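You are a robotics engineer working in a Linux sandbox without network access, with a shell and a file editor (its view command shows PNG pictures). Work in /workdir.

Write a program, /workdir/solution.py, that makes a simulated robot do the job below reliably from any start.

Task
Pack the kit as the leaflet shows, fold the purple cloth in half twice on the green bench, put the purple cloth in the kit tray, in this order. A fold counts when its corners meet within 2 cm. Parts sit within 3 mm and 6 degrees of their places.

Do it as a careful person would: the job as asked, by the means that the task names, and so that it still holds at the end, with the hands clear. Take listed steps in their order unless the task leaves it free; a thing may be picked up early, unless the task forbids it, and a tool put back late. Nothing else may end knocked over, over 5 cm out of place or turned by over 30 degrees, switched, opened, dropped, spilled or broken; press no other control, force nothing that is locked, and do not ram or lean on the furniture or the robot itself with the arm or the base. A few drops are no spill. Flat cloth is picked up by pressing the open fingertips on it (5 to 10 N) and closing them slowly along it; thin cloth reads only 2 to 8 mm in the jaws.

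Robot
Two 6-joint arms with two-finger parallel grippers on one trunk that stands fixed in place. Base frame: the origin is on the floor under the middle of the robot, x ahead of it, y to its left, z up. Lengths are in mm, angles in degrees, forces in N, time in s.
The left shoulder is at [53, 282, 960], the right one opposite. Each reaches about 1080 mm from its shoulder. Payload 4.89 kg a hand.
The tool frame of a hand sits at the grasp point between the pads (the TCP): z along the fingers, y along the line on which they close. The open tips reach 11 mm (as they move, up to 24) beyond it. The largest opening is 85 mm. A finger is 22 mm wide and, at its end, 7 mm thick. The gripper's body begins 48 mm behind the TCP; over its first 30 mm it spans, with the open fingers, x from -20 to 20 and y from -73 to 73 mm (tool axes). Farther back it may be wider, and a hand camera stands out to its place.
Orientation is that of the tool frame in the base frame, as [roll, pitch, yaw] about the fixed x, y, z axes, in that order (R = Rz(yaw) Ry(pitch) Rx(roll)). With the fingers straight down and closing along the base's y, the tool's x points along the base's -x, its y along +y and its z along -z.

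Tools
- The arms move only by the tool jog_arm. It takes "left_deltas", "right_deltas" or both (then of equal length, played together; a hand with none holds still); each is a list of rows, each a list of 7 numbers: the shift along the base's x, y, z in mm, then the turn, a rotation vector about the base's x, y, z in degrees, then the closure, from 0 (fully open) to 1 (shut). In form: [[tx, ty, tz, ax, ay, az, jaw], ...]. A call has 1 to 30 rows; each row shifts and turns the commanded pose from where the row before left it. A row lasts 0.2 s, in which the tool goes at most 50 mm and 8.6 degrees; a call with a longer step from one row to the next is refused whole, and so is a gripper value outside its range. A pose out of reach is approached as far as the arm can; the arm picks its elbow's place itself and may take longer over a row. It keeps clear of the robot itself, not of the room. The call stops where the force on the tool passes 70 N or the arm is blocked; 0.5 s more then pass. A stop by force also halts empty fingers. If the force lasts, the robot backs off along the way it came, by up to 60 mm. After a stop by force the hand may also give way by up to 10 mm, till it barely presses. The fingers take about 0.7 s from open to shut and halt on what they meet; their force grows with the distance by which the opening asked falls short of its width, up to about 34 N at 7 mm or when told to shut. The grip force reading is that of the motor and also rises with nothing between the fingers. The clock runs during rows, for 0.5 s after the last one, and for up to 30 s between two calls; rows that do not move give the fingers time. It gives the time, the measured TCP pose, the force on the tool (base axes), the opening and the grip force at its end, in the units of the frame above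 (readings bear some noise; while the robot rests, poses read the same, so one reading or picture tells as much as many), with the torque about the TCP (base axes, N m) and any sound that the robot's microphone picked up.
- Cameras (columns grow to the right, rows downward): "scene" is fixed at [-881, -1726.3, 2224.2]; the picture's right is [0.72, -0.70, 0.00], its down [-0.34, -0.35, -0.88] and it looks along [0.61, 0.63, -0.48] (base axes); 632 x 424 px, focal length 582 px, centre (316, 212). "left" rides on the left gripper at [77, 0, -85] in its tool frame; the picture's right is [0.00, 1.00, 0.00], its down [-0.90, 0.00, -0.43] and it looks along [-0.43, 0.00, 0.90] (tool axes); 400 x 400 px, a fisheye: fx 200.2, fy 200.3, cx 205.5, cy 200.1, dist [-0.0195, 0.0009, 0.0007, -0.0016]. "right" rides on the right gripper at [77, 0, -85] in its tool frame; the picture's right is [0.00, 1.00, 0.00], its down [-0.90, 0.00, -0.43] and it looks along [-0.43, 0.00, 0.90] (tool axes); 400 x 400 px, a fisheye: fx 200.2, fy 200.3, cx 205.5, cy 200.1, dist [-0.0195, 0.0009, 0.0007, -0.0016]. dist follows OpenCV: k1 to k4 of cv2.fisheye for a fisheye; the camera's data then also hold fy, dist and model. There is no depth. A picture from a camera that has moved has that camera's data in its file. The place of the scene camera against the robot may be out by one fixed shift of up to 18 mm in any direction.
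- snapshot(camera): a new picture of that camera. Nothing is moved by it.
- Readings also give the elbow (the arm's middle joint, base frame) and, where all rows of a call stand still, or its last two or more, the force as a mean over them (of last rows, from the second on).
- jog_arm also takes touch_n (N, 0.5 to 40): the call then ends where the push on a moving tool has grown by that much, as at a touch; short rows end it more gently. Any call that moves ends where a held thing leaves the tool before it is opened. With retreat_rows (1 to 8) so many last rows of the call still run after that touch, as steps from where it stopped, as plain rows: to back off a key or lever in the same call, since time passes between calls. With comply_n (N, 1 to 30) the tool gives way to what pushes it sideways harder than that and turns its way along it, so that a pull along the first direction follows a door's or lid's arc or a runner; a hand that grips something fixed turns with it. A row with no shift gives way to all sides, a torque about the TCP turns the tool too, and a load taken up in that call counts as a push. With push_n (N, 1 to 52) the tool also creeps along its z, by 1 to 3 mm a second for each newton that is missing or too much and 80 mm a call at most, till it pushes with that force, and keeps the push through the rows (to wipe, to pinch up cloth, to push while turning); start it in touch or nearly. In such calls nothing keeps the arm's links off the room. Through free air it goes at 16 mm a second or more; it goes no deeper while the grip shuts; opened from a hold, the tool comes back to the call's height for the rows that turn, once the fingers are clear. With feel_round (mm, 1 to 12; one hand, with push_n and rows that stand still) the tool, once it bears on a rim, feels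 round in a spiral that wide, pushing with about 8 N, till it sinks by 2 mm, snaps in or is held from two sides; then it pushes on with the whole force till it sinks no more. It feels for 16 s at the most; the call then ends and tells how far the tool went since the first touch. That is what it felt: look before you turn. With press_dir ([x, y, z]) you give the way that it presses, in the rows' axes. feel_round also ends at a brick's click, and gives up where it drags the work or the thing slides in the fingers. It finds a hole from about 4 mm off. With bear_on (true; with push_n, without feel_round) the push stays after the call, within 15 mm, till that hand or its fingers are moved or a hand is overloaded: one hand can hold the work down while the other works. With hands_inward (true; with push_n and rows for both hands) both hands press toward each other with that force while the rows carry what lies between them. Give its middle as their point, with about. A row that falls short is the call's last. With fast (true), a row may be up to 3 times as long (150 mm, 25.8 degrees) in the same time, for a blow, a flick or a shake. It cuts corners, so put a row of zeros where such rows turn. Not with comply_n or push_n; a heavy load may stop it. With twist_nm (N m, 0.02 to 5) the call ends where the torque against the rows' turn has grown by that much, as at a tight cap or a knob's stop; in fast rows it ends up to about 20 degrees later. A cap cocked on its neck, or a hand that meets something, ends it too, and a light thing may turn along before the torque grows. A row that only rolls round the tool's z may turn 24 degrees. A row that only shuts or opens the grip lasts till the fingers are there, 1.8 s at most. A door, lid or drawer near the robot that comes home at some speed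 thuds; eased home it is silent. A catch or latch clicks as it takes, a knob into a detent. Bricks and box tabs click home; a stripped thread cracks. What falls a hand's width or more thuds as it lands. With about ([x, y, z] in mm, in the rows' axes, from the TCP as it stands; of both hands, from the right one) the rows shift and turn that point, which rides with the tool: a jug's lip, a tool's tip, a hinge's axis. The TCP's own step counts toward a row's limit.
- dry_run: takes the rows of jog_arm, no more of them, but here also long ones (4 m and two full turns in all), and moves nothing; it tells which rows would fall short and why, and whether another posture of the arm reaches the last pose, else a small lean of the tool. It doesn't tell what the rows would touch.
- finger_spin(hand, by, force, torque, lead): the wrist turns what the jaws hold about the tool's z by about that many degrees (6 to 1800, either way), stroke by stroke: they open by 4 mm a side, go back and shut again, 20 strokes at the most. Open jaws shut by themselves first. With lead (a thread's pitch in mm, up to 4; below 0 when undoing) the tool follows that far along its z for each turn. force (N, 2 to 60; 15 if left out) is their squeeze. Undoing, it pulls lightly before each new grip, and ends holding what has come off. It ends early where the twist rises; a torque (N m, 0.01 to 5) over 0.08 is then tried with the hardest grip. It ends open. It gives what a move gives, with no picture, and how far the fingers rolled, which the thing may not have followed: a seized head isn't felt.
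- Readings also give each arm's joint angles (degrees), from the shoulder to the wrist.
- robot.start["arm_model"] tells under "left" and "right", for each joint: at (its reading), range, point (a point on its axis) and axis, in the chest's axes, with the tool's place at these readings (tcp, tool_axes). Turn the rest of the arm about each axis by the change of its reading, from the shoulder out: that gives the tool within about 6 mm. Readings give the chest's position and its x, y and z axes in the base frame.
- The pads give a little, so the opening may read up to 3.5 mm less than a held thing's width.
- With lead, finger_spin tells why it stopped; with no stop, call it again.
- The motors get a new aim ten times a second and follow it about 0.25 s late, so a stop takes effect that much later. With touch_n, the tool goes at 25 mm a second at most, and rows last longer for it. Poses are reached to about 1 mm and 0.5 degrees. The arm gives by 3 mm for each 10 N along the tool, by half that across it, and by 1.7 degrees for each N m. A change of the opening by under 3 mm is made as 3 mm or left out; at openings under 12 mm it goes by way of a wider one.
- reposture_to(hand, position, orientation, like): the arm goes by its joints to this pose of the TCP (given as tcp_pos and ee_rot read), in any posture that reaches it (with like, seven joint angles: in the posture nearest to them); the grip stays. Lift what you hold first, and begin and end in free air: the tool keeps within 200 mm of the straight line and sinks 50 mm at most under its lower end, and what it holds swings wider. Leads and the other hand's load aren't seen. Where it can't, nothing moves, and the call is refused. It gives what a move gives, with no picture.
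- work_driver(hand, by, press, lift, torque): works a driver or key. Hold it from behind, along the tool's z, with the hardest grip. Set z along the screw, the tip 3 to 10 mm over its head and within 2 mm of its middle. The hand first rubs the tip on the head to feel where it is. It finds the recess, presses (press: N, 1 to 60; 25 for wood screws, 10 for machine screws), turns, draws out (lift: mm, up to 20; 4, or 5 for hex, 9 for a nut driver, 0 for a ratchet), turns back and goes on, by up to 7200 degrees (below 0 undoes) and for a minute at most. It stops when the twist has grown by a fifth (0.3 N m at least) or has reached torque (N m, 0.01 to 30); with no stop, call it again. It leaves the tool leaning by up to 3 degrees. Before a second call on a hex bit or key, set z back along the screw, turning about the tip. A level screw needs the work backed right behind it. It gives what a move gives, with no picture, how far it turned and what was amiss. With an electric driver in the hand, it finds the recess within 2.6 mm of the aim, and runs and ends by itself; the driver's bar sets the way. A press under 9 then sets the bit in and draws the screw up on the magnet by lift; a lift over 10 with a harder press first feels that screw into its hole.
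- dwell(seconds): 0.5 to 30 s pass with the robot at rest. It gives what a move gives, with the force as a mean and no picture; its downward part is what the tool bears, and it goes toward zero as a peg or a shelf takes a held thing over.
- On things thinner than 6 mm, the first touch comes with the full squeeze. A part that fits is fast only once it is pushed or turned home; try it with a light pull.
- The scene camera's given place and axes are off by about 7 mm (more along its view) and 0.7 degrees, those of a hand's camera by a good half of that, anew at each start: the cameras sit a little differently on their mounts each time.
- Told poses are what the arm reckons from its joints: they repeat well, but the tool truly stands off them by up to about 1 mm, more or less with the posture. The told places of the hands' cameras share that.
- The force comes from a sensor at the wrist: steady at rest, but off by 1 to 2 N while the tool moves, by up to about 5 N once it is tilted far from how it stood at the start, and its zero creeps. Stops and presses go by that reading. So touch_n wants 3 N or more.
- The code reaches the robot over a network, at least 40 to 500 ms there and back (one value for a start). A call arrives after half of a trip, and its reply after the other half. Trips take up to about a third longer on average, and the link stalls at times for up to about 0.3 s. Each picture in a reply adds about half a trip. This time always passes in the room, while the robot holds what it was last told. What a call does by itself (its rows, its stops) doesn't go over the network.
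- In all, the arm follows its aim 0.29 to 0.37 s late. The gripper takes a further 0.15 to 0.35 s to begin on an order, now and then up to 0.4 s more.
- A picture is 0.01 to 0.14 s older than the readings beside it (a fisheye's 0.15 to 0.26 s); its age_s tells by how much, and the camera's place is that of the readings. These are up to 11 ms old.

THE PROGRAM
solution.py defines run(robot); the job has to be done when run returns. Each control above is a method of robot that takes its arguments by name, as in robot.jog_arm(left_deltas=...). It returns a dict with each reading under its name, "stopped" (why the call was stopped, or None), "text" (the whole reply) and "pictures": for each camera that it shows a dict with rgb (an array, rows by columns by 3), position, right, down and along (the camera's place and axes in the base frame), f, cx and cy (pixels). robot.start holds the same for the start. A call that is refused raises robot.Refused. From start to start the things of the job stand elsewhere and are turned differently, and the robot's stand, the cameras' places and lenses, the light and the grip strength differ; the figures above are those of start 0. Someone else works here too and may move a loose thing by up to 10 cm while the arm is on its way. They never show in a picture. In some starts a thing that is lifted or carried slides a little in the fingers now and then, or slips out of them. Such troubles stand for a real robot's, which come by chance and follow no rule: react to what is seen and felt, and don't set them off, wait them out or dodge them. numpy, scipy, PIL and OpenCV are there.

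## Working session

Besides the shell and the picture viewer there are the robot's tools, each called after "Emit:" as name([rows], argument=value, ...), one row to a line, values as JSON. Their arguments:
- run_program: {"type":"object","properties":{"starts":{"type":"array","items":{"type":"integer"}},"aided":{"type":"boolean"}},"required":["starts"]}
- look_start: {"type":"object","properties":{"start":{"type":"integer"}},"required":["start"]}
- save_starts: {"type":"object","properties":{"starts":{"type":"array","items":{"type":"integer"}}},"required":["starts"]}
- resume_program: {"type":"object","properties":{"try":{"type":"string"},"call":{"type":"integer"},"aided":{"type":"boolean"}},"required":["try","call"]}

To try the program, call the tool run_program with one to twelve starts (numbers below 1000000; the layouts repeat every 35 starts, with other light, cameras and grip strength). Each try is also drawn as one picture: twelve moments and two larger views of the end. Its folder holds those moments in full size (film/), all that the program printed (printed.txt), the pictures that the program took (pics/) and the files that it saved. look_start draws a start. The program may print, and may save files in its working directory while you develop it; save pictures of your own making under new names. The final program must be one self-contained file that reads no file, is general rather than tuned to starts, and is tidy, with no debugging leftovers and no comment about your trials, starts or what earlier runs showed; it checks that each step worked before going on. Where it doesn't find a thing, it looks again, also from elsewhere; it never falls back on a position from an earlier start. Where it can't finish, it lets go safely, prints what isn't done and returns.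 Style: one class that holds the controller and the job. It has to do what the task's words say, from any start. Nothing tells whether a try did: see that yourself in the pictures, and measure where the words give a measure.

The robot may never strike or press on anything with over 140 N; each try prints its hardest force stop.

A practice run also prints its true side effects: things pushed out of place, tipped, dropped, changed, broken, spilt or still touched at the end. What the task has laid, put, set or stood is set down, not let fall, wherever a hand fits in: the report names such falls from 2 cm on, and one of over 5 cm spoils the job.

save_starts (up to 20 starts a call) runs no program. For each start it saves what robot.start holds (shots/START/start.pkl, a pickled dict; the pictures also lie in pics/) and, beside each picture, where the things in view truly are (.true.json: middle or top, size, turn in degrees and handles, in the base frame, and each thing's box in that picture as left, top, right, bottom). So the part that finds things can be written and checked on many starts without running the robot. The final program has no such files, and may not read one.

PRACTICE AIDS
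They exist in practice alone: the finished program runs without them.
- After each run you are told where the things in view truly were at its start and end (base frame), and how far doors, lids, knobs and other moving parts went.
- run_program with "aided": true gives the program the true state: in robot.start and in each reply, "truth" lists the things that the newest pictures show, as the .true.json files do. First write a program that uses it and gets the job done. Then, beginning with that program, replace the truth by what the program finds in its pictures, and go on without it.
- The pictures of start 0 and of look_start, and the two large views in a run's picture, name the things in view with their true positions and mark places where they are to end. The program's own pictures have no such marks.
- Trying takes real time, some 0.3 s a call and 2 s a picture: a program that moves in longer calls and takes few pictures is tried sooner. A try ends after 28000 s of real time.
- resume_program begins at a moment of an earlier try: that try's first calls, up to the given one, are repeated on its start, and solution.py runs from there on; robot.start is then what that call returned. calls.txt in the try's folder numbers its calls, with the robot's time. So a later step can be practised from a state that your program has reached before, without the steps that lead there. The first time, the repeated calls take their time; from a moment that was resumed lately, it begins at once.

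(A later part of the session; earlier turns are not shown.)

View /workdir/runs/081_start246/film.png

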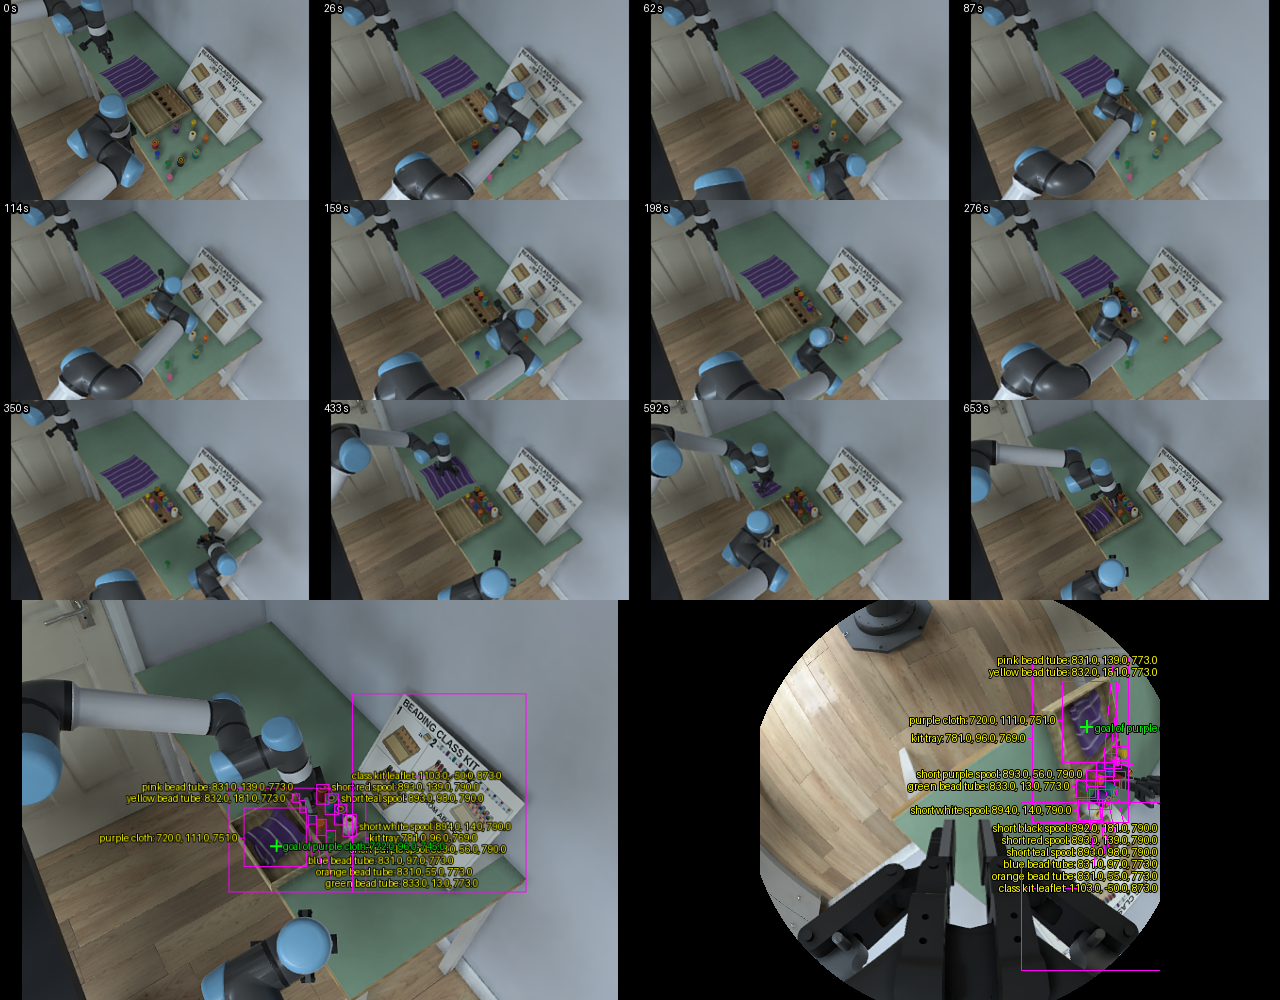

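```bash
cd /workdir && ls runs/081_start246/film; head -30 runs/081_start246/calls.txt | cut -c1-160; cmp solution.py keep/solution_081.py && echo same; grep -n '#' solution.py | cut -c1-150 | sed -n 1,200p | awk -F'#' '{print $NF}' | tr '\n' '|' | cut -c1-6000; grep -n -E 'open\(|truth|pickle|import ' solution.py
```

```text
00_0s.png
01_26s.png
02_62s.png
03_87s.png
04_114s.png
05_159s.png
06_198s.png
07_276s.png
08_350s.png
09_433s.png
10_592s.png
11_653s.png
1 2.4 s jog_arm
2 3.4 s dwell
3 3.5 s snapshot
4 6.7 s jog_arm
5 7.8 s dwell
6 7.8 s snapshot
7 11.1 s jog_arm
8 12.1 s dwell
9 12.2 s snapshot
10 14.5 s jog_arm
11 15.6 s dwell
12 15.6 s snapshot
13 20.8 s jog_arm
14 22.6 s jog_arm
15 23.7 s dwell
16 23.7 s snapshot
17 26.1 s jog_arm
18 27.2 s dwell
19 27.3 s snapshot
20 29.6 s jog_arm
21 30.7 s dwell
22 30.8 s snapshot
23 32.4 s jog_arm
24 33.5 s dwell
25 33.6 s snapshot
26 35.5 s jog_arm
27 36.6 s dwell
28 36.7 s snapshot
29 38.9 s jog_arm
30 40.0 s dwell
same
 the right hand works with its camera on top| a hand's camera in its tool frame| how far shut fingers reach beyond the TCP| Sizes of the things, in mm. In the tray's frame u runs along the rack, to the right as the| leaflet draws it, and v from the cloth's compartment toward the rack.| see chroma| the bare wood in front of the bench's green top| bite: how far below its top a part is held| a side of the open cloth, and the level of its face| the middle of the leaflet's drawing of the kit from above| Ways of looking and of handling.| how far ahead the search for the leaflet begins| the level of a carried part's foot: over everything on the bench| where on a pad to take a part: across it, along it| between each open finger and a part| where the top of a lying part points for the right hand to stand it up most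 easily| the least match that counts as a lying part| places for the right camera over the loose parts, each with the hand's bearing| how far the once folded cloth hangs over the bench's edge to be taken| how far the twice folded cloth's loose corners stick out there, and which way| the bearing of the left hand's fingers as they take those corners| ------------------------------------------------------------------ moving| also told when fingers only leave the cloth that they touched| a picture lags, so come to rest first| ------------------------------------------------------------------ seeing| toward the camera the cap's side hides the edge of its top| what is darker than that has no tint to speak of| shade and gloss pale a colour| ------------------------------------------------------------------ planning grasps| half width, inner and outer side, from and to along the fingers| ------------------------------------------------------------------ the tray, the parts, the leaflet| once seen, it may be pushed, but it is not turned round| the tray has been moved| what has shown only once is looked at from close above| seen at a slant, a lying tube's cap can pass for a standing one's| their tops are drawn in perspective| ------------------------------------------------------------------ packing the kit| stop short of the rack, so that the part does not hide it| by way of the middle of the wrist's range| ------------------------------------------------------------------ seeing the cloth| ------------------------------------------------------------------ handling the cloth| overhang droops| draw it by its leading part, since pushing raises ridges| each hand's bearing, lean and roll at the end| a steeper hand lifts its wrist over the packed parts| the far end gives a little| hold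 the layers down while the other hand leaves| turn it first, while the bench bears all of it| the loose corners droop now, so go by the one opposite them| ------------------------------------------------------------------ the job| whatever has gone wrong, the hands are to end safe|
2:import re
3:from dataclasses import dataclass
4:from functools import cache
5:from itertools import combinations, product
7:import cv2
8:import numpy as np
9:from scipy import ndimage
10:from scipy.optimize import least_squares, linear_sum_assignment
11:from scipy.spatial.transform import Rotation
```

```bash
cd /workdir && grep -H "Not done" runs/0[5-8]*/printed.txt | cut -c1-220 | tail -20; echo; for r in $(ls runs | cut -d_ -f1 | sort -u | tail -24); do d=$(ls -d runs/${r}_* | head -1); echo -n "$r n=$(ls -d runs/${r}_* | wc -l) truth=$(grep -c truth $d/solution.py 2>/dev/null); "; done
```

```text
runs/051_start1/printed.txt:cal [-0.5  0.2] cal [0.5 0.2] s0#52 Not done: packing the kit, folding the cloth, putting the cloth in the tray (the rack is not to be made out).
runs/051_start12/printed.txt:cal [ 0.5 -0.8] cal [ 0.3 -0.1] s0#37 Not done: packing the kit, folding the cloth, putting the cloth in the tray (the rack is not to be made out).
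runs/051_start14/printed.txt:  f1 [4, 6] [2, 4]  #337 STOP row 2 (left hand): the held thing left the tool;   #347 STOP row 2 (left hand): the held thing left the tool;  far [1, 0] flap False Not done: folding the cloth,
runs/051_start19/printed.txt:cal [-0.2  0.6] cal [1.7 0.5] s0#40 s1#66 s2#91 down [0.1, -0.1, 30.9] [ 1.2 -0.6] 33.9 felt [-0.4, -0.5, 0.3] s3#117 s4#142 t0#167 down [0.1, 0.7, 17.2] [ 0.7 -0.8] 23.7  #187 STOP row 10 (r
runs/051_start2/printed.txt:  f1 [2, 6] [3, 3]  #344 STOP row 2 (left hand): the held thing left the tool;  far [0, 1] flap False Not done: folding the cloth, putting the cloth in the tray (the cloth does not hang over t
runs/051_start31/printed.txt:cal [0.7 0.1] cal [ 0.5 -0.7] s4#43 s3#69 down [-0.1, -0.1, 31.3] [ 1.1 -1. ] 33.3 felt [0.3, 0.0, 1.2] s2#95 s1#120 s0#145 t4#170 down [-0.7, 0.2, 17.6] [-1.1 -0.1] 23.7 felt [-1.0, -0.0, -0
runs/051_start7/printed.txt:  f1 [5, 8] [9, 5] far [0, 4] flap False Not done: folding the cloth, putting the cloth in the tray (the cloth does not hang over the bench's edge as it should).
runs/051_start8/printed.txt:  f1 [3, 7] [4, 3]  #344 STOP row 2 (left hand): the held thing left the tool;   #354 STOP row 2 (left hand): the held thing left the tool;  far [0, 1] flap False Not done: folding the cloth, 
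runs/051_start9/printed.txt:  f1 [2, 7] [4, 5] far [-1, 2] flap False Not done: folding the cloth, putting the cloth in the tray (the cloth does not hang over the bench's edge as it should).
runs/059_start71/printed.txt:Not done: putting the cloth in the tray (the folded cloth does not slide to the bench's edge).
runs/059_start72/printed.txt:Not done: putting the cloth in the tray (the folded cloth does not slide to the bench's edge).
runs/072_start86/printed.txt:AGAIN 26 [ 705. -145.] HO True s1s2s3s4t0t1HO True t2 #326 down [0, 1, 19] [0.8 0.1] t3 #353 down [-1, 0, 19] [-0.3  0.8] t4 #380 down [0, 0, 20] [-2.4  1.3] use left f2 12 #497 REACH Not don
runs/072_start87/printed.txt:Not done: packing the kit, folding the cloth, putting the cloth in the tray (five spools and five tubes are not to be seen).
runs/074_start201/printed.txt:Not done: folding the cloth, putting the cloth in the tray (the bench's edge is not to be seen).
runs/075_start216/printed.txt:Not done: packing the kit, folding the cloth, putting the cloth in the tray (a spool does not go into its place).
runs/075_start221/printed.txt:Not done: packing the kit, folding the cloth, putting the cloth in the tray (a spool does not go into its place).
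runs/077_start216/printed.txt:Not done: folding the cloth, putting the cloth in the tray (test ends).
runs/077_start221/printed.txt:Not done: folding the cloth, putting the cloth in the tray (test ends).
runs/077_start38/printed.txt:Not done: folding the cloth, putting the cloth in the tray (test ends).

058 n=12 truth=10; 059 n=3 truth=0; 060 n=12 truth=10; 061 n=8 truth=10; 062 n=4 truth=11; 063 n=6 truth=0; 064 n=3 truth=8; 065 n=3 truth=11; 066 n=4 truth=11; 067 n=12 truth=10; 068 n=9 truth=10; 069 n=12 truth=10; 070 n=12 truth=10; 071 n=12 truth=10; 072 n=12 truth=10; 073 n=8 truth=10; 074 n=12 truth=0; 075 n=12 truth=0; 076 n=1 truth=0; 077 n=3 truth=0; 078 n=12 truth=0; 079 n=1 truth=1; 080 n=8 truth=10; 081 n=12 truth=0; 
```

View /workdir/runs/075_start221/film.png

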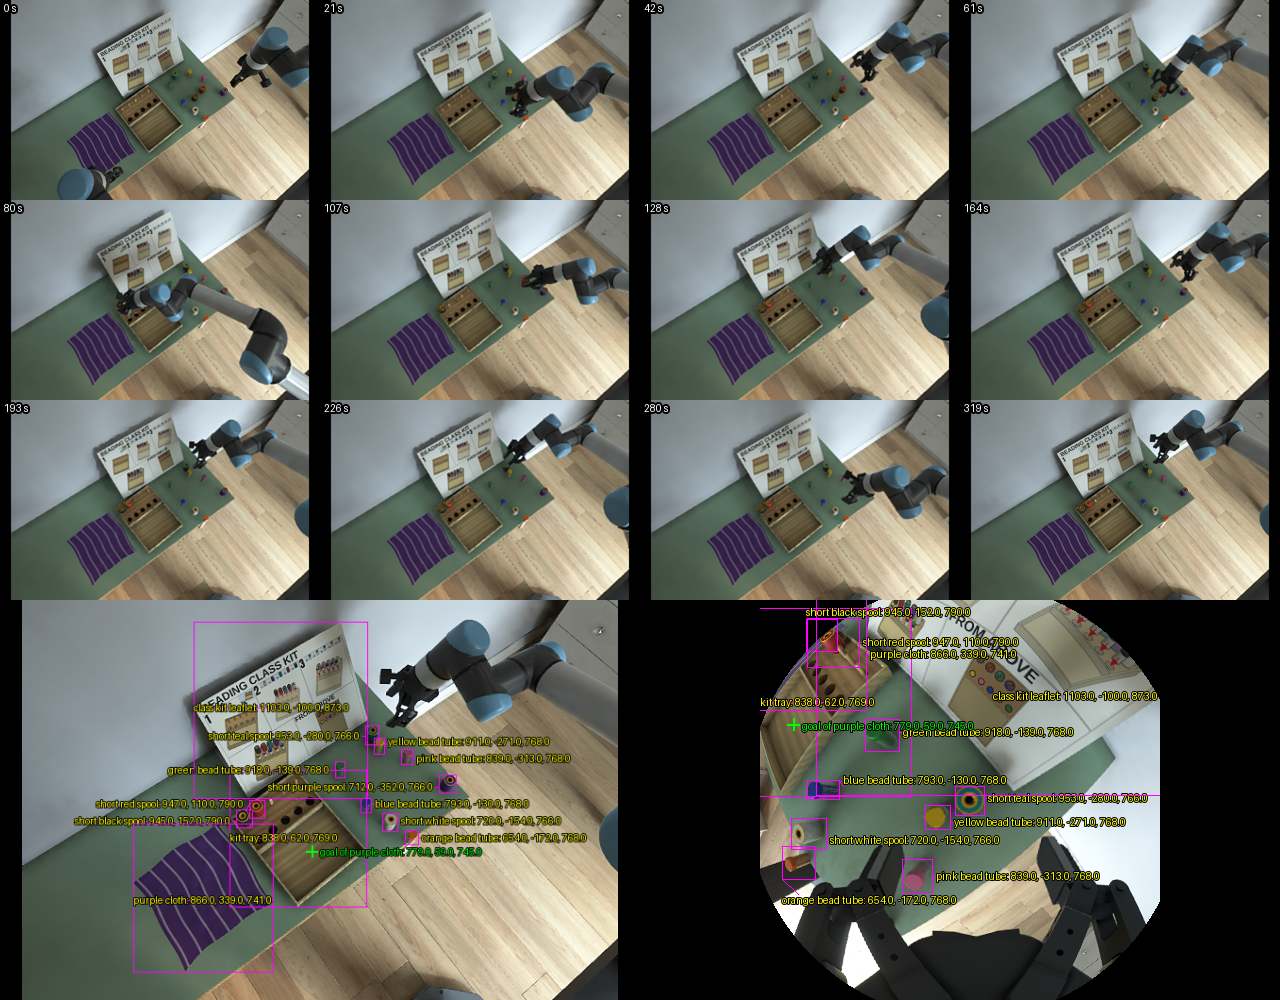

